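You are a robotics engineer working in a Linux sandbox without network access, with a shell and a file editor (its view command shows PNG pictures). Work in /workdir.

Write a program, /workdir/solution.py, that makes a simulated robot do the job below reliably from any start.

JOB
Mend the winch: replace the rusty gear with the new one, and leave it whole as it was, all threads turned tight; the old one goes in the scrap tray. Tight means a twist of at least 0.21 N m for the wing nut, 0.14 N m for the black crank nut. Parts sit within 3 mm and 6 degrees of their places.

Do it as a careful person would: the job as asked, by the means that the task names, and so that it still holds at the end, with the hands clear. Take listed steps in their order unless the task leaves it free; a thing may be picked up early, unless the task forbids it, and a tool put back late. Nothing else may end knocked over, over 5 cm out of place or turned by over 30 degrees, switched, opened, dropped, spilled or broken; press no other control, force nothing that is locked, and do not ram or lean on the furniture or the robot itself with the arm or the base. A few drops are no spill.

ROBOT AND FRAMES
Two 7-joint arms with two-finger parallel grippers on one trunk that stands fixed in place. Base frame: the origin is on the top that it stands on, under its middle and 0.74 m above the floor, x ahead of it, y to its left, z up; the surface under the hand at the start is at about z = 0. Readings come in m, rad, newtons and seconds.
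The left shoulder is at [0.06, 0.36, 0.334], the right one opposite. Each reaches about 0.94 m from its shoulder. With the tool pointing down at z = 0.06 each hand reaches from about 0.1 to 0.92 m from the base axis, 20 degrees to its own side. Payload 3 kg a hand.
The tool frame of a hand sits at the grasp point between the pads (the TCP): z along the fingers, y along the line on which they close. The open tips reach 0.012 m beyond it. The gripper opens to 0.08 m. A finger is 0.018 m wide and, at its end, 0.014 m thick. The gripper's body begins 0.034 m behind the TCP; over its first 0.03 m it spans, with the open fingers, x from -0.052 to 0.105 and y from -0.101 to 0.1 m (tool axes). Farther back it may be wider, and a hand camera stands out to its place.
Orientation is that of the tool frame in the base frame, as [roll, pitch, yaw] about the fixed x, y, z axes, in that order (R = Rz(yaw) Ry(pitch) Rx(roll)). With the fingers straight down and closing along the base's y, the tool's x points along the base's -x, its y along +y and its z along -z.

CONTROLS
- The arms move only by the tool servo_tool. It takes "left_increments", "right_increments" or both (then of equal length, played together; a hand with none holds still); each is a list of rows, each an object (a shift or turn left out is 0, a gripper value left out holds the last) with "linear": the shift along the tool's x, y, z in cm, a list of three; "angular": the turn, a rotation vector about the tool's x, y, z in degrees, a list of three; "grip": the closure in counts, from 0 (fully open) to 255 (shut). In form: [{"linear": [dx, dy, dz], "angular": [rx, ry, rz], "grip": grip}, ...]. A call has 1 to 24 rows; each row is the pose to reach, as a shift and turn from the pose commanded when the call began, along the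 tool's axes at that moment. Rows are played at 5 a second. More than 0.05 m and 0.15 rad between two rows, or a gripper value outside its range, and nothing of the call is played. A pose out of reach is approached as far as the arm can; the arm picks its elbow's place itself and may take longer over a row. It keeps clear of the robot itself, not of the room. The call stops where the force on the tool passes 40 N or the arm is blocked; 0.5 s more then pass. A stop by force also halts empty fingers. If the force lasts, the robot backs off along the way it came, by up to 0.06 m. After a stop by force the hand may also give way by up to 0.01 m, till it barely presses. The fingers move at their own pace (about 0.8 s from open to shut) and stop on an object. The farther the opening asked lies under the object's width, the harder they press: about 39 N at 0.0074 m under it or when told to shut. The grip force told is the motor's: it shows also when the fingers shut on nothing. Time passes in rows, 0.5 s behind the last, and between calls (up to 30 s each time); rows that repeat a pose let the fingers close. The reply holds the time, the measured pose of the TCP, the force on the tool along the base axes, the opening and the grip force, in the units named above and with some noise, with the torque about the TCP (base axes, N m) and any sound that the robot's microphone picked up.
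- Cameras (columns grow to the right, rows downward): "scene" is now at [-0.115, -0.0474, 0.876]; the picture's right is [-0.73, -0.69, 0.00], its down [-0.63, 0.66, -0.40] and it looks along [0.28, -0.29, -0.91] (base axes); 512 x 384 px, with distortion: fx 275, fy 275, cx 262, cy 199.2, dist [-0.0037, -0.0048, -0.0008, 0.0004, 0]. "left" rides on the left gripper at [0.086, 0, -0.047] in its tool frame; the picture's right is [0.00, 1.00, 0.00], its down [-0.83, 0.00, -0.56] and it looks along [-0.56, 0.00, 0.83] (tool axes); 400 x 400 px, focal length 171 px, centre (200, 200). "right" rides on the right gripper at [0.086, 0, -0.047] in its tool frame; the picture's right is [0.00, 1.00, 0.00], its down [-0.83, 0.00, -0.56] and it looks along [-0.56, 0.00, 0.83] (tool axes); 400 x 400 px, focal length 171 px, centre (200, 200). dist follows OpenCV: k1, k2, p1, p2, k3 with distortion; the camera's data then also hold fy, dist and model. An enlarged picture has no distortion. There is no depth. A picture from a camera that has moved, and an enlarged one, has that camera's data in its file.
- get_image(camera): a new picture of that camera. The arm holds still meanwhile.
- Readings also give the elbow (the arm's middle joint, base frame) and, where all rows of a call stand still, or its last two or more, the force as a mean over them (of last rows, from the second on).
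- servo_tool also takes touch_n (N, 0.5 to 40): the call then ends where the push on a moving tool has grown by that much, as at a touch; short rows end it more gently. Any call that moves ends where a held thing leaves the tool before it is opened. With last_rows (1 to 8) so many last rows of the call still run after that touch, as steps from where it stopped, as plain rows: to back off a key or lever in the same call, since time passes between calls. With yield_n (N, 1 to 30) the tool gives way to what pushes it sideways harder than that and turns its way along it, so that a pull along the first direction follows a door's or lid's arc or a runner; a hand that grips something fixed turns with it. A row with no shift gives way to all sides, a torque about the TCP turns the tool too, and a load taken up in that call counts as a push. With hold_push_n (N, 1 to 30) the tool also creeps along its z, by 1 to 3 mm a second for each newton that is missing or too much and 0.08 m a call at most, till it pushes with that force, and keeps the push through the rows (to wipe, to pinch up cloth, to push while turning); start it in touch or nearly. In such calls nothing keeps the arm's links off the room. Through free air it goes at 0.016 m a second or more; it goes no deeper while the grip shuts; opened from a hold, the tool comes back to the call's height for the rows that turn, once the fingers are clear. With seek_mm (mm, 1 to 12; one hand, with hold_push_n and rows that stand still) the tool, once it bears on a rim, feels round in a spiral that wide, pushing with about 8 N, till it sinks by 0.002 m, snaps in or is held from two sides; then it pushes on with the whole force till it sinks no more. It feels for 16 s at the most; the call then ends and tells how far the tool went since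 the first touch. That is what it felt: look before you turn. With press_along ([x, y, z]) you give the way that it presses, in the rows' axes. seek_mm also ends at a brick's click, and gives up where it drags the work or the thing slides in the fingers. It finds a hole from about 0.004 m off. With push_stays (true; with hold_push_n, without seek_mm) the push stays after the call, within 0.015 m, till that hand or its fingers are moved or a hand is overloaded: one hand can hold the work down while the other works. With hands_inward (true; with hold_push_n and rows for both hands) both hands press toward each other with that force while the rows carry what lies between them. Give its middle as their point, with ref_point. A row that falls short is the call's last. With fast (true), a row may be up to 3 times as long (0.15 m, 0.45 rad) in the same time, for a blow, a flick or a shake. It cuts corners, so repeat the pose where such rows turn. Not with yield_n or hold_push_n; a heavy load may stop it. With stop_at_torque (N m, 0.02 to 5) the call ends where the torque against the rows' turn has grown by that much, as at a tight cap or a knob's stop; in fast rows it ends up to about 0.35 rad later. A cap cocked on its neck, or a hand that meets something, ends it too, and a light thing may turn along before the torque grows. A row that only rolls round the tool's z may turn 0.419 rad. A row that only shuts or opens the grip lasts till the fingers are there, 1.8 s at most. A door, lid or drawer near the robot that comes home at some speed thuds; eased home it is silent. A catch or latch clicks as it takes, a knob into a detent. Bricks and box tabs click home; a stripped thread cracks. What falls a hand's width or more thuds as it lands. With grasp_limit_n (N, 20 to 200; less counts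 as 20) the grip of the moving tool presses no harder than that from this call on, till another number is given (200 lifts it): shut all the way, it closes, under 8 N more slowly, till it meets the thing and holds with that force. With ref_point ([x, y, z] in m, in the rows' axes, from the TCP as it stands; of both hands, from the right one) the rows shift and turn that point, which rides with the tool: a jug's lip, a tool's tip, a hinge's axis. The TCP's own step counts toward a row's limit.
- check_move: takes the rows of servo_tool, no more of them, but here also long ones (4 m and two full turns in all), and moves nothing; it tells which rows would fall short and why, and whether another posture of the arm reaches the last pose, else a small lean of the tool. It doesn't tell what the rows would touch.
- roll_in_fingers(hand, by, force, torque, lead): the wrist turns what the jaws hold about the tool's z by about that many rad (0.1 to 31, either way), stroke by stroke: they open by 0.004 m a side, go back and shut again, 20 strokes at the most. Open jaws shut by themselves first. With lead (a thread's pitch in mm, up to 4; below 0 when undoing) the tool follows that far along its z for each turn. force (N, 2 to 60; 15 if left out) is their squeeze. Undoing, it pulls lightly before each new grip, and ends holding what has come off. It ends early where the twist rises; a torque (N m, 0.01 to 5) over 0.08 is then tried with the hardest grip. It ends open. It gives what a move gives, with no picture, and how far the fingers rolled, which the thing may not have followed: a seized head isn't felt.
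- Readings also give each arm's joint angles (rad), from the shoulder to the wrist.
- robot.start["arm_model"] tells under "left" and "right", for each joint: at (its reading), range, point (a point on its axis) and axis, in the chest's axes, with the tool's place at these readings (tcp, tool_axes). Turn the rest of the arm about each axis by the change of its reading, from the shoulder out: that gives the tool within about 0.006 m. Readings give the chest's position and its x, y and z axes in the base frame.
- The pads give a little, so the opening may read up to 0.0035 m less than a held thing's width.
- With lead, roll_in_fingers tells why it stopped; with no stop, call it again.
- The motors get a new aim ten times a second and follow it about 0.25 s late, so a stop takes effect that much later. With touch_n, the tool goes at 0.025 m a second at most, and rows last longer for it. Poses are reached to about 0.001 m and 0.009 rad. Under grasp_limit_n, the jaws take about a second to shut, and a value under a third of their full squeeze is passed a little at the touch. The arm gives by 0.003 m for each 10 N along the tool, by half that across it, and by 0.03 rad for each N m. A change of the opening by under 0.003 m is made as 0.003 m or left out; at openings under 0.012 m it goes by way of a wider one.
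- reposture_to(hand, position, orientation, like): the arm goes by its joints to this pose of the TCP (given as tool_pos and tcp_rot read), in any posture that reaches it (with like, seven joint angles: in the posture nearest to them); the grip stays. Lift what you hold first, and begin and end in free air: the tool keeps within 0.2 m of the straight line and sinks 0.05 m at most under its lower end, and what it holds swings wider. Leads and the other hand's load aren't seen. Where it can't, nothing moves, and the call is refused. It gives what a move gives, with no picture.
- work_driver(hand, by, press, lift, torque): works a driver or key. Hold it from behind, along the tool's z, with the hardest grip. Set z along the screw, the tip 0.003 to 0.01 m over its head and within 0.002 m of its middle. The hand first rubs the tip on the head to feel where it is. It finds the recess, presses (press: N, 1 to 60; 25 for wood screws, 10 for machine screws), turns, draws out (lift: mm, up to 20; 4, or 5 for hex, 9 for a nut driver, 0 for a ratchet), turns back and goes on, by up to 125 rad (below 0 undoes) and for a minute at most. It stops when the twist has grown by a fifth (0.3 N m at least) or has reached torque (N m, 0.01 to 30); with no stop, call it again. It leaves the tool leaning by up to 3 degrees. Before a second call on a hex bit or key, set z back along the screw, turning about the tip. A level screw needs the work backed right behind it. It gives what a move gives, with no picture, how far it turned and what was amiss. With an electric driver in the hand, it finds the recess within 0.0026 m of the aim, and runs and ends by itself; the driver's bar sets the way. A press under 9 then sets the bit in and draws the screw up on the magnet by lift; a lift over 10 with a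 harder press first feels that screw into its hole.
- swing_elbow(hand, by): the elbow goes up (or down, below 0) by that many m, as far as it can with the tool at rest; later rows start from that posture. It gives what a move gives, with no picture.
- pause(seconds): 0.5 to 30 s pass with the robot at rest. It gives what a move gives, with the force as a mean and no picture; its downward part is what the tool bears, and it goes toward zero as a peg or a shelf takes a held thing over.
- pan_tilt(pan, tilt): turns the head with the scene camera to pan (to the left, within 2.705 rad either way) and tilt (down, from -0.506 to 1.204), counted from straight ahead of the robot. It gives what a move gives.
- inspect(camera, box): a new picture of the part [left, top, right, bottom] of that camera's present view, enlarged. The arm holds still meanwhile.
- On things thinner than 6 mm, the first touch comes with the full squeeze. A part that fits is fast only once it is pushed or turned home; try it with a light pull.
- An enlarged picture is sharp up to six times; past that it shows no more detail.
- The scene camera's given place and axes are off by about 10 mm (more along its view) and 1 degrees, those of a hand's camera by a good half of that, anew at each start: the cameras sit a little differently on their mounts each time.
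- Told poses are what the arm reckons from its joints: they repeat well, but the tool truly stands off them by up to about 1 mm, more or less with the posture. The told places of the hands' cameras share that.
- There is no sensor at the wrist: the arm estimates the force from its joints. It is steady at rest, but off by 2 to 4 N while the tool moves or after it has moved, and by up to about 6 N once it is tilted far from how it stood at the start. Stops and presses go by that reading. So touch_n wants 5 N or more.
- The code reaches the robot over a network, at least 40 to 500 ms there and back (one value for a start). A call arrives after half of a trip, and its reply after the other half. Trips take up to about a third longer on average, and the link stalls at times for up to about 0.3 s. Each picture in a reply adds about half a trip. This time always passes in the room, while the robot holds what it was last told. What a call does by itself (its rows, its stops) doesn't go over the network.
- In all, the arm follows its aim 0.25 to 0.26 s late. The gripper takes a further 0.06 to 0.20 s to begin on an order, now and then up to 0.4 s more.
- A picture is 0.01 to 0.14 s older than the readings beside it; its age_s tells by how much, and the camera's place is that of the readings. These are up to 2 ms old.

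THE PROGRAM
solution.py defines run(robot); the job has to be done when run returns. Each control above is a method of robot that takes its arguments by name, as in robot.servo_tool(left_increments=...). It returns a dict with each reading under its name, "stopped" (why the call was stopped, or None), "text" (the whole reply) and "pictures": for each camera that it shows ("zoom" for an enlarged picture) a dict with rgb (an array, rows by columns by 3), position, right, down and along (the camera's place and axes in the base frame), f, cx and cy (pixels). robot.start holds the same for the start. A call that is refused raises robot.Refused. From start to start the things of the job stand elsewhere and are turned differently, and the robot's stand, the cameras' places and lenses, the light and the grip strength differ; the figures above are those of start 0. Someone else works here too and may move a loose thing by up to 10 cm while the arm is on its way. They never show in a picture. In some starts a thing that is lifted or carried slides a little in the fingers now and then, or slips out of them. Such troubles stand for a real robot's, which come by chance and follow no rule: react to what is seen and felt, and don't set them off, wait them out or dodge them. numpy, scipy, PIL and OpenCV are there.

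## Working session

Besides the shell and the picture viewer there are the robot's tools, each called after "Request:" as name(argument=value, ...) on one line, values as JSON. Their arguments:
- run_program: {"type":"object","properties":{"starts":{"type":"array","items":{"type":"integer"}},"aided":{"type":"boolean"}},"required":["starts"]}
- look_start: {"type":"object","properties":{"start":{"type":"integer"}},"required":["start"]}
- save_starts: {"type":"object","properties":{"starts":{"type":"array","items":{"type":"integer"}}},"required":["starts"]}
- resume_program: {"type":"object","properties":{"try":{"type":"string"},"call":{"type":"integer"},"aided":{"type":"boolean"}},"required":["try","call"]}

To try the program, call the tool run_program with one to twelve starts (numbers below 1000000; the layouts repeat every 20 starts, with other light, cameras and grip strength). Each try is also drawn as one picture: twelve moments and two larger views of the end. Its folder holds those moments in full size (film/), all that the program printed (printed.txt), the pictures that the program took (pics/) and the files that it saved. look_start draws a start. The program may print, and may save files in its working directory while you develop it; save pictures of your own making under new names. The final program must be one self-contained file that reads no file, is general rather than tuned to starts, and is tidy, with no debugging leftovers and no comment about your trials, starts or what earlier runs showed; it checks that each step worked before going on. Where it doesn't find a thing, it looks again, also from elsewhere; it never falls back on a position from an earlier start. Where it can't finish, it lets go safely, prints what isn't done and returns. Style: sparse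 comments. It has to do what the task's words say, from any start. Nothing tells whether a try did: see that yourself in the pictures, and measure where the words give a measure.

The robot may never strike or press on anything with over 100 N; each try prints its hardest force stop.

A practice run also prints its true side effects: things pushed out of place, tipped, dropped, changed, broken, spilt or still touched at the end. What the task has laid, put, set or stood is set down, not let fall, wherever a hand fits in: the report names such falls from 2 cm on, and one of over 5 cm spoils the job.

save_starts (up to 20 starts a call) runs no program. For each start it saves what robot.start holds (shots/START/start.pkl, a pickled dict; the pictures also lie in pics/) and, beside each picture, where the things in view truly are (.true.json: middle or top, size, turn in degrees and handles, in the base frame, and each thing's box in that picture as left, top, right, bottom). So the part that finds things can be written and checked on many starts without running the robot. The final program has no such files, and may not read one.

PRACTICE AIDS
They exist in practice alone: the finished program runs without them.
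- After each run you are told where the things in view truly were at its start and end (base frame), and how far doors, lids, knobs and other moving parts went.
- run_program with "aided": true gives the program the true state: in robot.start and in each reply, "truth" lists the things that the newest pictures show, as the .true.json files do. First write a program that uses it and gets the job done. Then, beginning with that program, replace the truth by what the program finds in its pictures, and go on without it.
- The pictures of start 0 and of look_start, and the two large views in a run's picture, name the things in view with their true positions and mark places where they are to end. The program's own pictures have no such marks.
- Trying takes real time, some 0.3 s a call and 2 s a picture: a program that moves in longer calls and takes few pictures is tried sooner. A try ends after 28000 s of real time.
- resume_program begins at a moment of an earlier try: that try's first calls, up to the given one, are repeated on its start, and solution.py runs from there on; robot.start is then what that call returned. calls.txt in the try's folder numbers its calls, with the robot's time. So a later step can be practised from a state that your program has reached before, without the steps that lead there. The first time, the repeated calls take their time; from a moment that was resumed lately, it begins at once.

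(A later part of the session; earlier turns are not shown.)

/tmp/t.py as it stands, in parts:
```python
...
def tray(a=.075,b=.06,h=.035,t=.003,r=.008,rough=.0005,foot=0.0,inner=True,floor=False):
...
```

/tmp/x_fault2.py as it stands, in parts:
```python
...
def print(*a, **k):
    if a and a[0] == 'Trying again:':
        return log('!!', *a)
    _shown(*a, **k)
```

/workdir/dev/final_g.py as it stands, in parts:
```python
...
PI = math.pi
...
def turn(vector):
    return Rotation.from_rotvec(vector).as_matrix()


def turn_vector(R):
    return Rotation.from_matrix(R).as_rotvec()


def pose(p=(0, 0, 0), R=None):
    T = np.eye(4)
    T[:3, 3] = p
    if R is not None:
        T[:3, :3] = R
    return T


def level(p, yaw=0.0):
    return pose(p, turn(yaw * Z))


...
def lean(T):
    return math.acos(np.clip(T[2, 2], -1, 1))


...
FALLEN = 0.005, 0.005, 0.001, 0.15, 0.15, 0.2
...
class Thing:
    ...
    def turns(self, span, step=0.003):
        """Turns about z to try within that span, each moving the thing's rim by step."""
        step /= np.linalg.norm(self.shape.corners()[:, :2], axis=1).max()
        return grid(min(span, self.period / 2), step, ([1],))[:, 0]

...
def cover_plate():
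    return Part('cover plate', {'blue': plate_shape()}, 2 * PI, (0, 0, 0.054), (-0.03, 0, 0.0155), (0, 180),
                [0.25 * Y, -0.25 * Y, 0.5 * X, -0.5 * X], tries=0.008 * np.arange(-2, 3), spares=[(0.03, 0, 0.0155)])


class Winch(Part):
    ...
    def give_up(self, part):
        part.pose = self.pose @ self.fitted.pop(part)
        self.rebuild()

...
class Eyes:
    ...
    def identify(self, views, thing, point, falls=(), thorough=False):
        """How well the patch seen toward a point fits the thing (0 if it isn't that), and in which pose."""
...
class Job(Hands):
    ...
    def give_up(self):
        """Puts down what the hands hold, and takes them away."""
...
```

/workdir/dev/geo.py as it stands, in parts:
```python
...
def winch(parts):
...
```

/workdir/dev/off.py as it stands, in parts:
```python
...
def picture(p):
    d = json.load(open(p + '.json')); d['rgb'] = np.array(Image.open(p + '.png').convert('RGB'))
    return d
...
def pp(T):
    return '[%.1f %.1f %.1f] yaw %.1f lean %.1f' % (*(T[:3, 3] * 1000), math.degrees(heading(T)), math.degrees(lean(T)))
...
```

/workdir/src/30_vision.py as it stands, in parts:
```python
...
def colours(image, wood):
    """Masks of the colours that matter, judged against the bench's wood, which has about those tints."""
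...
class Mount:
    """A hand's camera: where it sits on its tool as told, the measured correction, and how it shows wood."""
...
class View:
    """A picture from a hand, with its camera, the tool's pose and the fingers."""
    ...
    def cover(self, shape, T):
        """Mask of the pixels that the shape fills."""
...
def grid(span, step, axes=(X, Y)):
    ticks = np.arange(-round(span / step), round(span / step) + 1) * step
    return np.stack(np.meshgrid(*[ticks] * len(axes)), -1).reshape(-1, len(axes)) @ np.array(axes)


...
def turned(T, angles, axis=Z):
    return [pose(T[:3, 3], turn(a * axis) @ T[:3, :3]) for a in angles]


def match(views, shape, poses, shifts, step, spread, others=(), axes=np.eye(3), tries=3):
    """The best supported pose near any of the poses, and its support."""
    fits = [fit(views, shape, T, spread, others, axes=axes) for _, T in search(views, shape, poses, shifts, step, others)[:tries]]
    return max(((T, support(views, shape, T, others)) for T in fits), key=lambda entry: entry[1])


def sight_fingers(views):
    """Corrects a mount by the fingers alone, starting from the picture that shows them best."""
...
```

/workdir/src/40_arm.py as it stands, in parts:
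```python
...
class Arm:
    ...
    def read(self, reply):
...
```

View /tmp/m.png

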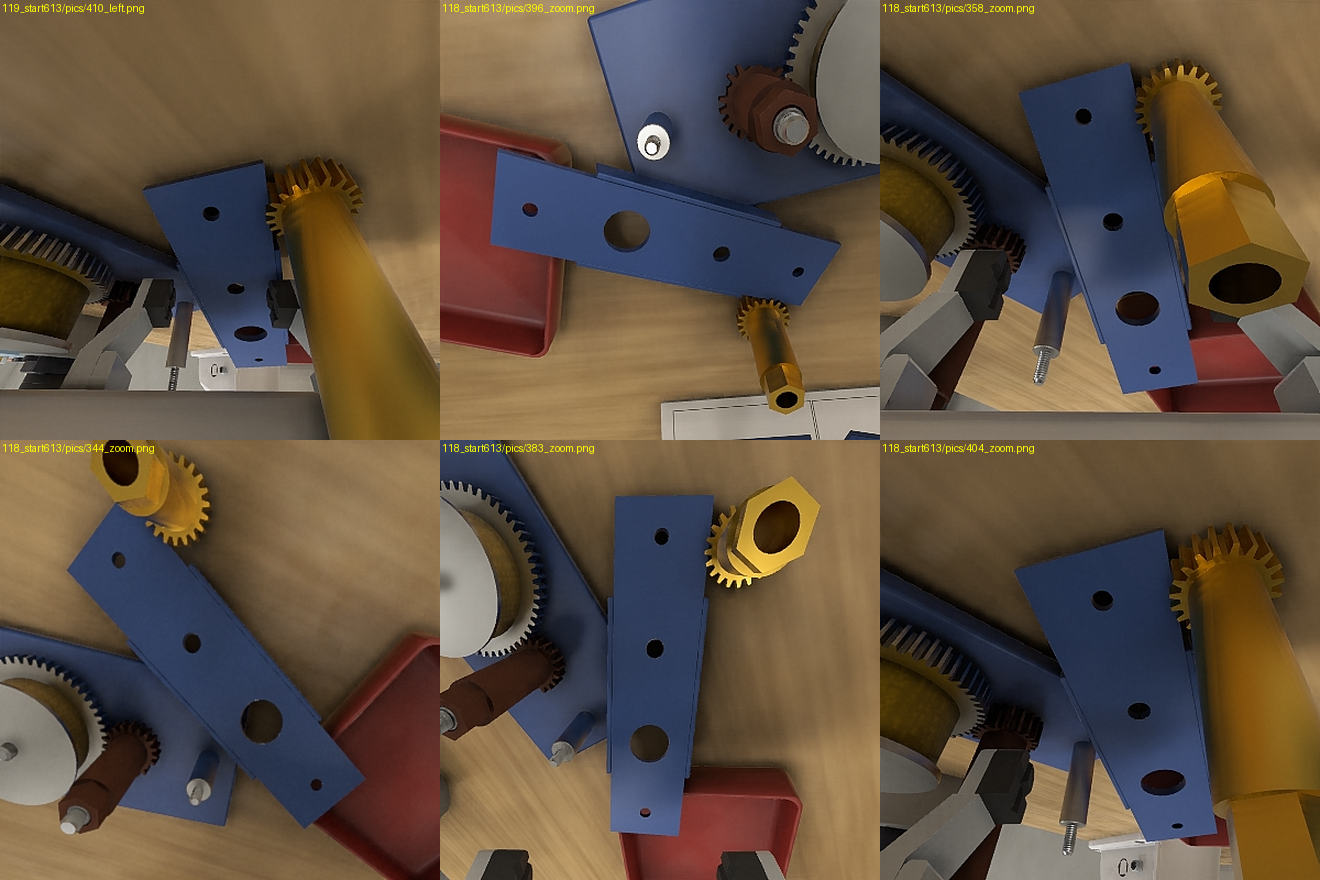

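```bash
cd /workdir && cat dev/off.py; cat src/30_vision.py; cat /tmp/x_late.py; grep -l "cover plate slipped" runs/*/printed.txt | tr '\n' ' '
```

```text
"""Offline helpers: the sources without a robot."""
import glob, json, time, pickle
from PIL import Image
for _f in sorted(glob.glob('/workdir/src/*.py')):
    exec(compile(open(_f).read(), _f, 'exec'))
np.set_printoptions(precision=3, suppress=True, linewidth=200)
def picture(p):
    d = json.load(open(p + '.json')); d['rgb'] = np.array(Image.open(p + '.png').convert('RGB'))
    return d
def load(p, side='right', width=0.08):
    side = 'left' if p.endswith('left') else side
    mount = Mount(picture(p.rsplit('/', 1)[0] + '/000_' + side), np.eye(4))
    mount.told = Arm(Fake, side).mount.told
    return View(picture(p), mount, width)
class Fake:
    start = pickle.load(open(sorted(glob.glob('/workdir/shots/*/start.pkl'))[0], 'rb'))
    Refused = ValueError
def pp(T):
    return '[%.1f %.1f %.1f] yaw %.1f lean %.1f' % (*(T[:3, 3] * 1000), math.degrees(heading(T)), math.degrees(lean(T)))
def state(run, step):
    import io, zlib
    class U(pickle.Unpickler):
        def persistent_load(self, n):
            return globals()[n]
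    job = U(io.BytesIO(zlib.decompress(open('/workdir/runs/%s/job%02d.bin' % (run, step), 'rb').read()))).load()
    job.make_way = lambda *a: None
    for arm in job.arms:
        arm.reaches = lambda poses: True
    return job


def sample(image, uv):
    """Bilinear values of image at an (n, k, 2) array of pixel places."""
    uv = (uv - 0.5).astype(np.float32)
    return cv2.remap(image, uv[..., 0], uv[..., 1], cv2.INTER_LINEAR, borderMode=cv2.BORDER_REPLICATE)


def tints(image):
    """Redness, blueness and lightness on a log scale."""
    logs = np.log(image + 8.0)
    return logs[..., 0] - logs[..., 1], logs[..., 2] - logs[..., 1], logs.mean(2)


def colours(image, wood):
    """Masks of the colours that matter, judged against the bench's wood, which has about those tints."""
    red, blue, light = tints(image)
    woody = (abs(red - wood[0]) < 0.12) & (abs(blue - wood[1]) < 0.16)
    usual = [np.median(c[woody]) for c in (red, blue, light)] if woody.mean() > 0.03 else wood
    red, blue, light = red - usual[0], blue - usual[1], light - usual[2]
    pale = (abs(red + 0.17) < 0.12) & (blue > 0.17) & (blue < 0.56)
    return {'wood': (abs(red) < 0.08) & (abs(blue - 0.01) < 0.15),
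            'blue': (red < -0.26) & (blue > 0.56),
            'gold': blue < -0.33,
            'red': (red > 0.38) & (blue > -0.15),
            'rust': (abs(red - 0.3) < 0.18) & (abs(blue + 0.4 * red - 0.14) < 0.14) & (light < 0),
            'black': (red < 0.05) & (blue > 0.1) & (blue < 0.6) & (light < -0.45),
            'steel': pale & (light > -0.45)}


class Mount:
    """A hand's camera: where it sits on its tool as told, the measured correction, and how it shows wood."""

    def __init__(self, picture, tool):
        self.told, self.error = inverse(tool) @ camera_pose(picture), np.zeros(6)
        red, blue, _ = (np.median(c) for c in tints(picture['rgb'][-40:, :, :3]))  # the gripper's body shows the cast
        self.wood = red + 0.145, blue - 0.28, 4.6

    def true(self):
        return self.told @ pose(self.error[:3], turn(self.error[3:]))


def camera_pose(picture):
    axes = np.c_[picture['right'], picture['down'], picture['along']]
    return pose(picture['position'], Rotation.from_matrix(axes).as_matrix())


class View:
    """A picture from a hand, with its camera, the tool's pose and the fingers."""

    def __init__(self, picture, mount, width, place=None):
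        self.rgb = np.ascontiguousarray(picture['rgb'][:, :, :3])
        self.image = cv2.GaussianBlur(self.rgb.astype(np.float32), (0, 0), 0.8)
        self.size, self.colours = np.array(self.rgb.shape[1::-1]), colours(self.image, mount.wood)
        self.f, self.centre = picture['f'], np.array([picture['cx'], picture['cy']])
        self.mount, self.fingers, self.maps = mount, finger_shape(width), {}
        self.tool = camera_pose(picture) @ inverse(mount.told)
        if place is not None:
            self.tool[:3, 3] = place

    def camera(self):
        return self.tool @ self.mount.true()

    def project(self, points):
        c = apply(inverse(self.camera()), points)
        return self.f * c[..., :2] / np.maximum(c[..., 2:], 1e-3) + self.centre

    def on_level(self, uv, z):
        T = self.camera()
        rays = np.concatenate([(uv - self.centre) / self.f, np.ones(uv.shape[:-1] + (1,))], -1) @ T[:3, :3].T
        return T[:3, 3] + rays * ((z - T[2, 3]) / np.minimum(rays[..., 2:], -1e-3))

    def inside(self, uv, margin=3):
        return ((uv > margin) & (uv < self.size - margin)).all(-1)

    def visible(self, shape, T, others=()):
        """Visible edge points of a shape (its own axes), with their pixels and normals."""
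        eye = self.camera()[:3, 3]
        points, tangents = shape.seen_from(apply(inverse(T), eye))
        world = apply(T, points)
        uv = self.project(world)
        along = self.project(apply(T, points + 1e-4 * tangents)) - uv
        keep = self.inside(uv)
        if shape is not self.fingers:
            others = list(others) + [(self.fingers, self.tool)]
        for other, at in others:
            keep &= ~other.hides(apply(inverse(at), world), apply(inverse(at), eye))
        return points[keep], uv[keep], unit(along[keep])[:, ::-1] * [1, -1]

    def edges(self, uv, normals, reach):
        """The clearest edge near each pixel along its normal: offset and contrast."""
        steps = np.arange(-math.ceil(reach) - 1.5, math.ceil(reach) + 1.6, 0.5)
        line = uv[:, None] + steps[:, None] * normals[:, None]
        along = (normals[:, ::-1] * [1, -1])[:, None]
        values = sum(sample(self.image, line + k * along) for k in (-1.5, 0, 1.5)) / 3
        slope = np.linalg.norm(values[:, 4:] - values[:, :-4], axis=2)
        steps, rows = steps[2:-2], np.arange(len(uv))
        contrast = slope / (values[:, 2:-2].mean(2) + 30)
        peak = (slope[:, 1:-1] >= slope[:, :-2]) & (slope[:, 1:-1] > slope[:, 2:])
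        merit = peak * np.sqrt(contrast[:, 1:-1].clip(0, 0.5)) * np.exp(-0.7 * (steps[1:-1] / reach) ** 2)
        best = merit.argmax(1) + 1
        a, b, c = (slope[rows, best + k] for k in (-1, 0, 1))
        offset = steps[best] + (0.25 * (a - c) / np.minimum(a - 2 * b + c, -1e-6)).clip(-0.5, 0.5)
        return offset, contrast[rows, best] * peak[rows, best - 1]

    def ridges(self, radius):
        """Edge strength for eight directions of the normal, spread by radius pixels."""
        radius = max(1, round(radius))
        if radius not in self.maps:
            gx, gy = (cv2.Sobel(self.image, cv2.CV_32F, k, 1 - k) / 4 for k in (1, 0))
            light = self.image.mean(2) + 30
            slopes = [np.linalg.norm(math.cos(k * PI / 8) * gx + math.sin(k * PI / 8) * gy, axis=2) / light for k in range(8)]
            disc = cv2.getStructuringElement(cv2.MORPH_ELLIPSE, (2 * radius - 1,) * 2)
            strengths = [np.sqrt(((slopes[k] - 1.5 * slopes[k - 4] - 0.03) / 0.2).clip(0, 1)) for k in range(8)]
            maps = np.stack([cv2.GaussianBlur(cv2.dilate(s, disc), (0, 0), 0.3 + radius / 2) for s in strengths])
            maps[:, [0, -1]] = maps[:, :, [0, -1]] = 0
            self.maps[radius] = maps
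        return self.maps[radius]

    def scale(self, point):
        """Pixels a metre at that point."""
        return self.f / max(0.03, apply(inverse(self.camera()), point)[2])

    def cover(self, shape, T):
        """Mask of the pixels that the shape fills."""
        mask = np.zeros(self.rgb.shape[:2], np.uint8)
        for _, hull in shape.solids:
            corners = self.project(apply(T, hull)).clip(-5000, 5000)
            cv2.fillConvexPoly(mask, cv2.convexHull(corners.astype(np.int32)), 1)
        return mask > 0


def grid(span, step, axes=(X, Y)):
    ticks = np.arange(-round(span / step), round(span / step) + 1) * step
    return np.stack(np.meshgrid(*[ticks] * len(axes)), -1).reshape(-1, len(axes)) @ np.array(axes)


def search(views, shape, poses, shifts, step, others=()):
    """Each pose at its best shift, as (score, pose), the best first."""
    ranked = []
    for T in poses:
        total, count = np.zeros(len(shifts)), 1e-9
        for view in views:
            points, _, normals = view.visible(shape, T, others)
            if len(points) < 10:
                continue
            few = np.linspace(0, len(points) - 1, min(len(points), 200)).astype(int)
            bins = np.round(np.arctan2(normals[few, 1], normals[few, 0]) * 8 / PI).astype(int) % 8
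            back = inverse(view.camera())
            c = (apply(back @ T, points[few]) + (shifts @ back[:3, :3].T)[:, None]).astype(np.float32)
            u, v = ((view.f * c[..., k] / c[..., 2] + view.centre[k]).clip(0, view.size[k] - 1).astype(int) for k in (0, 1))
            total += view.ridges(0.7 * step * view.scale(T[:3, 3]))[bins, v, u].sum(1)
            count += len(few)
        best = total.argmax()
        ranked.append((total[best] / count, moved(T, shifts[best])))
    return sorted(ranked, key=lambda entry: -entry[0])


def edge_rows(view, shape, T, reach, others):
    """Pixel misfits of the edges, their weights, and their slopes by the pose and by the mount."""
    points, uv, normals = view.visible(shape, T, others)
    if not len(points):
        return np.zeros(0), np.zeros(0), np.zeros((0, 6)), np.zeros((0, 6))
    slack = max(1.0, view.scale(T[:3, 3]) * shape.roughness)
    offset, contrast = view.edges(uv, normals, reach * slack)
    camera, arms = view.camera(), points @ T[:3, :3].T
    c = apply(inverse(camera), arms + T[:3, 3])
    pull = view.f / c[:, 2:] * np.c_[normals, -(normals * c[:, :2]).sum(1) / c[:, 2]] / slack
    outer = pull @ camera[:3, :3].T
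    trust = ((contrast - 0.03) / 0.1).clip(0, 1)
    return offset / slack, trust, np.c_[outer, np.cross(arms, outer)], -np.c_[pull, np.cross(c, pull)]


def support(views, shape, T, others=()):
    """The share of the shape's edges that the pictures show in place, each direction counting alike."""
    rows = [edge_rows(view, shape, T, 1.5, others) for view in views]
    miss, trust, slopes, _ = (np.concatenate(column) for column in zip(*rows))
    ways = unit(slopes[:, :2])
    weights = 1 / (((ways @ ways.T) ** 8).sum(1) + 10)
    return weights @ (trust * np.exp(-(miss / 1.2) ** 2)) / max(weights.sum(), 1.5)


def fit(views, shape, T, spread, others=(), prior=None, axes=np.eye(3), mount=None, reaches=(5, 3, 2, 1.5, 1.5)):
    """Refines a pose on the edges; spread is its play about prior (shifts and turns along axes).
    With mount, that is corrected too, with the fingers as a second witness."""
    prior = T if prior is None else prior
    frame = np.kron(np.eye(2), axes)
    stiffness = np.zeros((12, 12))
    stiffness[:6, :6] = frame @ np.diag(np.array(spread, float) ** -2) @ frame.T
    stiffness[6:, 6:] = np.diag(np.repeat([0.01, 0.015], 3) ** -2 if mount else np.full(6, 1e18))
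    for reach in reaches:
        rows = [edge_rows(view, shape, T, reach, others) for view in views] if shape else []
        for view in views if mount else ():
            miss, trust, by_pose, by_mount = edge_rows(view, view.fingers, view.tool, reach, ())
            rows.append((miss, trust, 0 * by_pose, by_mount))
        miss, trust, by_pose, by_mount = (np.concatenate(column) for column in zip(*rows))
        slopes = np.c_[by_pose, by_mount]
        if not mount:
            trust = trust / math.sqrt(1 + trust.sum() / 4)  # neighbouring edges err alike
        off = np.r_[T[:3, 3] - prior[:3, 3], turn_vector(T[:3, :3] @ prior[:3, :3].T), mount.error if mount else np.zeros(6)]
        step = np.zeros(12)
        for _ in range(6):
            weighted = slopes.T * (trust / (1 + ((miss - slopes @ step) / (0.35 * reach)) ** 2) ** 2 / 2)
            step = np.linalg.solve(weighted @ slopes + stiffness, weighted @ miss - stiffness @ off)
        T = pose(T[:3, 3] + step[:3], turn(step[3:6]) @ T[:3, :3])
        if mount:
            mount.error = mount.error + step[6:]
    return T


def turned(T, angles, axis=Z):
    return [pose(T[:3, 3], turn(a * axis) @ T[:3, :3]) for a in angles]


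def match(views, shape, poses, shifts, step, spread, others=(), axes=np.eye(3), tries=3):
    """The best supported pose near any of the poses, and its support."""
    fits = [fit(views, shape, T, spread, others, axes=axes) for _, T in search(views, shape, poses, shifts, step, others)[:tries]]
    return max(((T, support(views, shape, T, others)) for T in fits), key=lambda entry: entry[1])


def sight_fingers(views):
    """Corrects a mount by the fingers alone, starting from the picture that shows them best."""
    mount, found = views[0].mount, []
    for view in views:
        mount.error = np.zeros(6)
        axes = view.camera()[:3, :3]
        for span, step in ((0.009, 0.0015), (0.002, 0.0005)):
            shifts = grid(span, step, axes.T * [[1.5], [1.5], [3]])
            T = search([view], view.fingers, [view.tool], shifts, 1.5 * step)[0][1]
            mount.error[:3] -= axes.T @ (T[:3, 3] - view.tool[:3, 3])
        fit([view], None, np.eye(4), np.ones(6), mount=mount)
        found.append((sum(support([each], each.fingers, each.tool) for each in views), mount.error))
    mount.error = max(found, key=lambda entry: entry[0])[1]
    fit(views, None, np.eye(4), np.ones(6), mount=mount, reaches=(2, 1.5))


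def reconcile(views, shape, poses):
    """Corrects a mount until its pictures agree on one pose, given the pose that each shows."""
    mount, corners, T = views[0].mount, shape.corners()[::12], poses[0]
    tips = [apply(view.tool, fingertips(0.04)) for view in views]

    def pixels(poses):
        return np.concatenate([np.r_[view.project(apply(T, corners)), view.project(p) / 2]
                               for view, T, p in zip(views, poses, tips)])

    def misfit(x):
        mount.error = x[:6]
        return (pixels([T @ pose(x[6:9], turn(x[9:]))] * len(views)) - seen).ravel()

    seen = pixels(poses)
    x = least_squares(misfit, np.r_[mount.error, np.zeros(6)], x_scale=1e-3).x
    mount.error = x[:6]
    return fit(views, shape, T @ pose(x[6:9], turn(x[9:])), np.full(6, 0.01), mount=mount, reaches=(3, 2, 1.5, 1.5))

_ri = _resumed_init


def _resumed_init(self, robot):
    _ri(self, robot)
    for arm in self.arms:
        arm.rest()
        arm.goal = arm.at
    LATE(self)
runs/035_start164/printed.txt runs/081_start317/printed.txt runs/086_start338/printed.txt runs/091_start338/printed.txt runs/093_start367/printed.txt runs/094_start402/printed.txt runs/105_start469/printed.txt runs/108_start497/printed.txt runs/113_start529/printed.txt runs/114_start585/printed.txt runs/118_start613/printed.txt 
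```

```bash
cd /workdir && cat src/10_geometry.py; cat runs/118_start613/pics/344_zoom.json; nproc
```

```text
"""Mends the winch: takes it apart, swaps the gear and puts it together again.

Things are found by fitting edge models to the hand cameras' pictures. Poses are 4 x 4 matrices in the base frame.
"""
import contextlib
import functools
import itertools
import math

import cv2
import numpy as np
from scipy.optimize import least_squares
from scipy.spatial.transform import Rotation

PI = math.pi
X, Y, Z = np.eye(3)


def wrap(a, period=2 * PI):
    return (a + period / 2) % period - period / 2


def norm(v):
    return float(np.linalg.norm(v))


def unit(v):
    return v / (np.linalg.norm(v, axis=-1, keepdims=True) + 1e-12)


def turn(vector):
    return Rotation.from_rotvec(vector).as_matrix()


def turn_vector(R):
    return Rotation.from_matrix(R).as_rotvec()


def pose(p=(0, 0, 0), R=None):
    T = np.eye(4)
    T[:3, 3] = p
    if R is not None:
        T[:3, :3] = R
    return T


def level(p, yaw=0.0):
    return pose(p, turn(yaw * Z))


def inverse(T):
    return pose(-T[:3, :3].T @ T[:3, 3], T[:3, :3].T)


def apply(T, points):
    return np.asarray(points, float) @ T[:3, :3].T + T[:3, 3]


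def moved(T, shift):
    return pose(T[:3, 3] + shift, T[:3, :3])


def heading(T):
    return math.atan2(T[1, 0] - T[0, 1], T[0, 0] + T[1, 1])


def lean(T):
    return math.acos(np.clip(T[2, 2], -1, 1))


def mismatch(a, b):
    """How far two poses are apart, in m."""
    off = inverse(a) @ b
    return max(norm(off[:3, 3]), 0.08 * norm(turn_vector(off[:3, :3])))


def centre(points):
    return (points.min(0) + points.max(0)) / 2


def circle(count):
    a = (np.arange(count) + 0.5) * 2 * PI / count
    return np.c_[np.cos(a), np.sin(a), np.zeros(count)]


class Shape:
    """Edge samples, round walls and convex solids of a rigid thing, in metres."""

    def __init__(self, spacing=0.002, roughness=0.00025):
        self.spacing, self.roughness = spacing, roughness
        self.edges = np.zeros((0, 4, 3))  # point, tangent, normals of the two faces
        self.blunt = np.zeros(0, bool)  # such edges show only in the outline
        self.walls, self.solids = [], []

    def edge(self, points, tangent, first, second):
        block = np.stack(np.broadcast_arrays(points, tangent, first, second), 1)
        self.edges = np.concatenate([self.edges, block])
        self.blunt = np.r_[self.blunt, np.zeros(len(block), bool)]
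        return self

    def rounded(self):
        self.blunt[:] = True
        return self

    def line(self, a, b, first, second):
        count = max(1, int(norm(b - a) / self.spacing + 0.3))
        steps = (np.arange(count)[:, None] + 0.5) / count
        return self.edge(a + steps * (b - a), unit(b - a), first, second)

    def ring(self, x, y, radius, z, face=Z, outer=False):
        out = circle(max(12, int(2 * PI * radius / self.spacing)))
        return self.edge([x, y, z] + radius * out, np.cross(Z, out), face, out if outer else face)

    def outline(self, corners, z, face=Z):
        corners = np.c_[corners, np.full(len(corners), z)]
        for a, b in zip(corners, np.roll(corners, -1, 0)):
            self.line(a, b, face, face)
        return self

    def prism(self, corners, low, high, edges='top foot sides'):
        corners = np.c_[corners, np.zeros(len(corners))]
        nexts = np.roll(corners, -1, 0)
        outs = unit(np.cross(nexts - corners, Z))
        for a, b, out, before in zip(corners, nexts, outs, np.roll(outs, 1, 0)):
            if 'top' in edges:
                self.line(a + high * Z, b + high * Z, Z, out)
            if 'foot' in edges:
                self.line(a + low * Z, b + low * Z, -Z, out)
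            if 'sides' in edges:
                self.line(a + low * Z, a + high * Z, before, out)
        planes = np.r_[np.c_[outs, -(outs * corners).sum(1)], [[0, 0, 1, -high], [0, 0, -1, low]]]
        self.solids.append((planes, np.r_[corners + low * Z, corners + high * Z]))
        return self

    def box(self, x0, x1, y0, y1, low, high, edges='top foot sides'):
        return self.prism(np.array([[x0, y0], [x1, y0], [x1, y1], [x0, y1]]), low, high, edges)

    def cylinder(self, x, y, radius, low, high, edges='top foot sides'):
        if 'top' in edges:
            self.ring(x, y, radius, high, Z, True)
        if 'foot' in edges:
            self.ring(x, y, radius, low, -Z, True)
        if 'sides' in edges:
            self.walls.append((np.array([x, y, low]), np.array([x, y, high]), radius))
        return self.prism([x, y] + radius * circle(16)[:, :2], low, high, '')

    def add(self, other, T=np.eye(4)):
        edges = other.edges @ T[:3, :3].T
        edges[:, 0] += T[:3, 3]
        self.edges, self.blunt = np.concatenate([self.edges, edges]), np.r_[self.blunt, other.blunt]
        self.walls += [(apply(T, a), apply(T, b), radius) for a, b, radius in other.walls]
        self.solids += [(planes @ inverse(T), apply(T, hull)) for planes, hull in other.solids]
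        return self

    def corners(self):
        return np.concatenate([hull for _, hull in self.solids])

    def hides(self, points, eye):
        hidden = np.zeros(len(points), bool)
        for planes, _ in self.solids:
            start = points @ planes[:, :3].T + planes[:, 3] + 0.0003
            slope = planes[:, :3] @ eye + planes[:, 3] + 0.0003 - start
            cross = -start / np.where(abs(slope) < 1e-12, 1e-12, slope)
            enter = np.where(slope < 0, cross, 0).max(1).clip(0)
            leave = np.where(slope >= 0, cross, 1).min(1).clip(None, 1)
            hidden |= enter < leave
        return hidden

    def seen_from(self, eye):
        """Points and tangents of the edges and outlines that are visible from eye."""
        sight = unit(eye - self.edges[:, 0])
        facing = np.einsum('ni,nki->nk', sight, self.edges[:, 2:]) > 0.03
        found = [self.edges[facing.any(1) & ~(self.blunt & facing.all(1)), :2]]
        for a, b, radius in self.walls:
            axis = unit(b - a)
            across = eye - a - axis * (axis @ (eye - a))
            if norm(across) > 2 * radius:
                c = radius / norm(across)
                count = max(1, int(norm(b - a) / self.spacing + 0.3))
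                middle = a + (np.arange(count)[:, None] + 0.5) / count * (b - a) + radius * c * unit(across)
                side = radius * math.sqrt(1 - c * c) * np.cross(axis, unit(across))
                found += [np.stack(np.broadcast_arrays(middle + s * side, axis), 1) for s in (-1, 1)]
        found = np.concatenate(found)
        found = found[~self.hides(found[:, 0], eye)]
        return found[:, 0], found[:, 1]
{"position": [0.3299, -0.0033, 0.2473], "right": [0.3745, -0.9272, -0.0003], "down": [-0.7669, -0.31, 0.5619], "along": [-0.521, -0.2102, -0.8272], "f": 350.1, "cx": 244.1, "cy": 361.0, "age_s": 0.023}2
```

```bash
cd /workdir && cat > /tmp/t_flip.py <<'E'
exec(open('/workdir/dev/off.py').read())
import sys
R='/workdir/runs/118_start613/pics/'
def mount_of(R, side):
    m = Mount(picture(R+'000_'+side), np.eye(4)); m.told = Arm(Fake, side).mount.told
    vs=[View(picture(p[:-4]), m, 0.08) for p in sorted(glob.glob(R+'0*_%s.png'%side))[:3]]
    sight_fingers(vs)
    return m
ms={s:mount_of(R,s) for s in ('left','right')}
print({s:m.error for s,m in ms.items()})
plate=cover_plate()
job=Job(Fake)
job.winch.pose=level([0.211,0.073,0],math.radians(-81))
for p in job.stack: job.winch.give_up(p); p.pose=None
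job.new.pose=level([0.347,0.048,0],0); job.tray.pose=level([0.262,-0.137,0],math.radians(72))
plate=job.plate
up=list(plate.falls)
down=[turn_vector(turn(f)@turn(PI*X)) for f in [0*X]+up]
for n in '337 339 342 344 354 358 368 373 383 388 390 393 396 400 404'.split():
    v=View(picture(R+n+'_zoom'), ms['left' if int(n)>=354 else 'right'], 0.066)
    out=[]
    for falls in (up,down):
        t=time.time()
        q,T=job.identify([v],plate,np.array([0.283,0,0.02]),falls)
        out.append('%.2f %s (%.1fs)'%(q,pp(T) if q else '',time.time()-t))
    print(n,*out,sep=' | ',flush=True)
E
timeout 550 python /tmp/t_flip.py
```

```text
{'left': array([-0.001,  0.001, -0.005,  0.002, -0.005, -0.003]), 'right': array([-0.001, -0.002, -0.002,  0.002, -0.004, -0.006])}
337 | 0.61 [279.0 2.2 22.8] yaw -114.4 lean 14.2 (6.2s) | 0.63 [279.7 3.0 26.7] yaw 32.1 lean 166.2 (8.1s)
339 | 0.65 [278.9 2.1 22.8] yaw -114.4 lean 14.1 (6.5s) | 0.68 [279.6 2.8 26.7] yaw 24.5 lean 166.0 (7.9s)
342 | 0.63 [278.5 3.5 22.9] yaw -114.7 lean 13.5 (6.7s) | 0.64 [279.2 4.0 26.8] yaw 19.1 lean 167.4 (8.1s)
344 | 0.62 [278.5 3.5 22.8] yaw -114.7 lean 13.5 (6.9s) | 0.63 [279.2 4.0 26.8] yaw 17.7 lean 167.3 (8.4s)
354 | 0.63 [277.6 3.2 23.0] yaw -113.8 lean 13.8 (7.1s) | 0.69 [278.2 4.2 26.7] yaw 57.6 lean 165.9 (8.3s)
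358 | 0.64 [277.8 3.2 23.0] yaw -114.7 lean 10.9 (6.3s) | 0.75 [278.2 3.8 26.8] yaw 29.9 lean 168.0 (7.4s)
368 | 0.66 [277.9 3.5 23.0] yaw -114.0 lean 13.8 (6.8s) | 0.70 [278.4 4.4 26.7] yaw 50.7 lean 165.9 (8.0s)
373 | 0.55 [277.3 3.2 22.9] yaw -115.1 lean 12.3 (5.7s) | 0.48 [275.7 4.9 26.6] yaw 72.0 lean 166.4 (6.5s)
383 | 0.52 [278.0 3.8 22.6] yaw -114.7 lean 14.0 (6.6s) | 0.55 [278.8 4.8 26.7] yaw 48.1 lean 165.5 (7.6s)
388 | 0.72 [278.0 3.5 22.8] yaw -114.5 lean 14.3 (6.3s) | 0.62 [278.9 4.6 26.6] yaw 68.9 lean 164.9 (7.6s)
390 | 0.61 [278.7 3.6 22.8] yaw -113.7 lean 14.4 (6.4s) | 0.65 [279.0 4.7 26.7] yaw 68.5 lean 165.0 (7.7s)
393 | 0.73 [278.1 3.7 22.8] yaw -114.5 lean 14.6 (6.5s) | 0.64 [278.9 4.5 26.7] yaw 67.8 lean 165.2 (7.4s)
396 | 0.50 [277.5 0.8 22.9] yaw -113.7 lean 13.5 (9.5s) | 0.56 [277.9 1.7 26.7] yaw 71.4 lean 166.2 (11.8s)
400 | 0.67 [278.0 3.6 23.0] yaw -114.0 lean 13.7 (6.5s) | 0.74 [278.4 4.4 26.7] yaw 50.0 lean 166.0 (8.0s)
404 | 0.00  (6.0s) | 0.56 [278.1 3.8 27.0] yaw 20.2 lean 166.0 (6.8s)
```

```bash
cd /workdir && cat > /tmp/t_flip2.py <<'E'
exec(open('/workdir/dev/off.py').read())
import sys
def mount_of(R, side):
    m = Mount(picture(R+'000_'+side), np.eye(4)); m.told = Arm(Fake, side).mount.told
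    vs=[View(picture(p[:-4]), m, 0.08) for p in sorted(glob.glob(R+'0*_%s.png'%side))[:3]]
    sight_fingers(vs)
    return m
R='/workdir/runs/118_start613/pics/'
ms={s:mount_of(R,s) for s in ('left','right')}
plate=cover_plate()
O=pose(0.004*Z,turn(PI*X))
T0=level([0.278,0.0035,0.0228],math.radians(-114.3))@pose(R=turn(-0.24*Y))
ims=[]
for n in '337 339 342 344 354 358 368 373 383 388 390 393 396 400 404 x'.split():
    v=View(picture(R+n+'_zoom'), ms['left' if int(n)>=354 else 'right'], 0.066) if n!='x' else View(picture('/workdir/runs/119_start613/pics/410_left'),ms['left'],0.049)
    out=[]
    for S in (T0,T0@O):
        T,q=match([v],plate.shape,turned(S,plate.turns(0.05)),grid(0.004,0.001),0.001,FALLEN)
        band=v.cover(plate.shape,T)&~v.cover(plate.shape,T@O)&~v.cover(v.fingers,v.tool)
        out.append('q %.2f lean %.1f band %d/%d blue %.2f'%(q,math.degrees(lean(T)),band.sum(),v.cover(plate.shape,T).sum(),v.colours['blue'][band].mean()))
        if S is T0:
            im=v.rgb.copy(); im[band]=im[band]//2+np.uint8([0,127,0]); ims.append(cv2.resize(im,(300,300)))
    print(n,*out,sep=' | ',flush=True)
Image.fromarray(np.concatenate([np.concatenate(ims[k:k+4],1) for k in range(0,16,4)])).save('/tmp/m.png')
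E
timeout 550 python /tmp/t_flip2.py; for r in 081_start317 093_start367 094_start402 105_start469 113_start529 114_start585; do echo $r; grep -n -A400 "cover plate slipped" runs/$r/log.txt | grep "second \|== step" | head -4; done
```

```text
337 | q 0.61 lean 14.1 band 219/9197 blue 0.70 | q 0.63 lean 166.2 band 54/9043 blue 0.17
339 | q 0.65 lean 14.1 band 211/10620 blue 0.68 | q 0.69 lean 165.7 band 57/10385 blue 0.14
342 | q 0.64 lean 13.5 band 622/29704 blue 0.63 | q 0.63 lean 165.0 band 102/28736 blue 0.04
344 | q 0.63 lean 13.5 band 562/28428 blue 0.65 | q 0.64 lean 164.6 band 44/27356 blue 0.02
354 | q 0.63 lean 13.9 band 672/26857 blue 0.63 | q 0.70 lean 165.9 band 38/26368 blue 0.11
358 | q 0.46 lean 13.0 band 792/27990 blue 0.97 | q 0.75 lean 168.0 band 25/26658 blue 0.04
368 | q 0.67 lean 13.8 band 641/25927 blue 0.65 | q 0.72 lean 165.7 band 36/25356 blue 0.00
373 | q 0.43 lean 12.6 band 744/26582 blue 0.90 | q 0.64 lean 168.3 band 25/25903 blue 0.12
383 | q 0.63 lean 14.8 band 657/25211 blue 0.38 | q 0.64 lean 165.7 band 0/24671 blue nan
388 | q 0.72 lean 14.2 band 283/12924 blue 0.01 | q 0.67 lean 166.2 band 0/12672 blue nan
390 | q 0.68 lean 13.0 band 133/9186 blue 0.22 | q 0.72 lean 166.5 band 16/9146 blue 0.50
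393 | q 0.73 lean 14.0 band 222/12463 blue 0.00 | q 0.70 lean 166.7 band 74/12334 blue 0.73
396 | q 0.50 lean 13.0 band 895/26654 blue 0.00 | q 0.68 lean 165.8 band 774/25709 blue 0.89
400 | q 0.68 lean 13.7 band 691/27238 blue 0.63 | q 0.74 lean 166.1 band 21/26527 blue 0.14
404 | q 0.43 lean 12.9 band 1159/30100 blue 0.66 | q 0.65 lean 164.9 band 58/29458 blue 0.29
x | q 0.74 lean 13.6 band 416/16557 blue 0.56 | q 0.84 lean 166.7 band 33/15712 blue 0.18
081_start317
093_start367
603-     second 0.83 [392.3 -319.5 0.0] yaw -121.8 lean 0.0
650-     second 0.86 [383.5 -300.4 0.0] yaw -118.5 lean 0.0
696-== step 12 screw_on wing nut after call 439
802-== step 13 screw_on wing nut after call 533
094_start402
105_start469
113_start529
469-== step 9 scrap after call 297
561-== step 10 put_on new gear after call 355
601-== step 11 put_on cover plate after call 379
653-== step 12 screw_on wing nut after call 412
114_start585
493-     second 0.83 [491.6 -299.9 0.0] yaw -120.3 lean 0.0
532-== step 12 screw_on wing nut after call 378
647-== step 13 screw_on wing nut after call 480
767-== step 14 put_on crank after call 587/tmp/t_flip2.py:20: RuntimeWarning: Mean of empty slice.
  out.append('q %.2f lean %.1f band %d/%d blue %.2f'%(q,math.degrees(lean(T)),band.sum(),v.cover(plate.shape,T).sum(),v.colours['blue'][band].mean()))
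numpy/_core/_methods.py:144: RuntimeWarning: invalid value encountered in scalar divide
  ret = ret.dtype.type(ret / rcount)
grep: runs/081_start317/log.txt: No such file or directory
grep: runs/094_start402/log.txt: No such file or directory
grep: runs/105_start469/log.txt: No such file or directory
```

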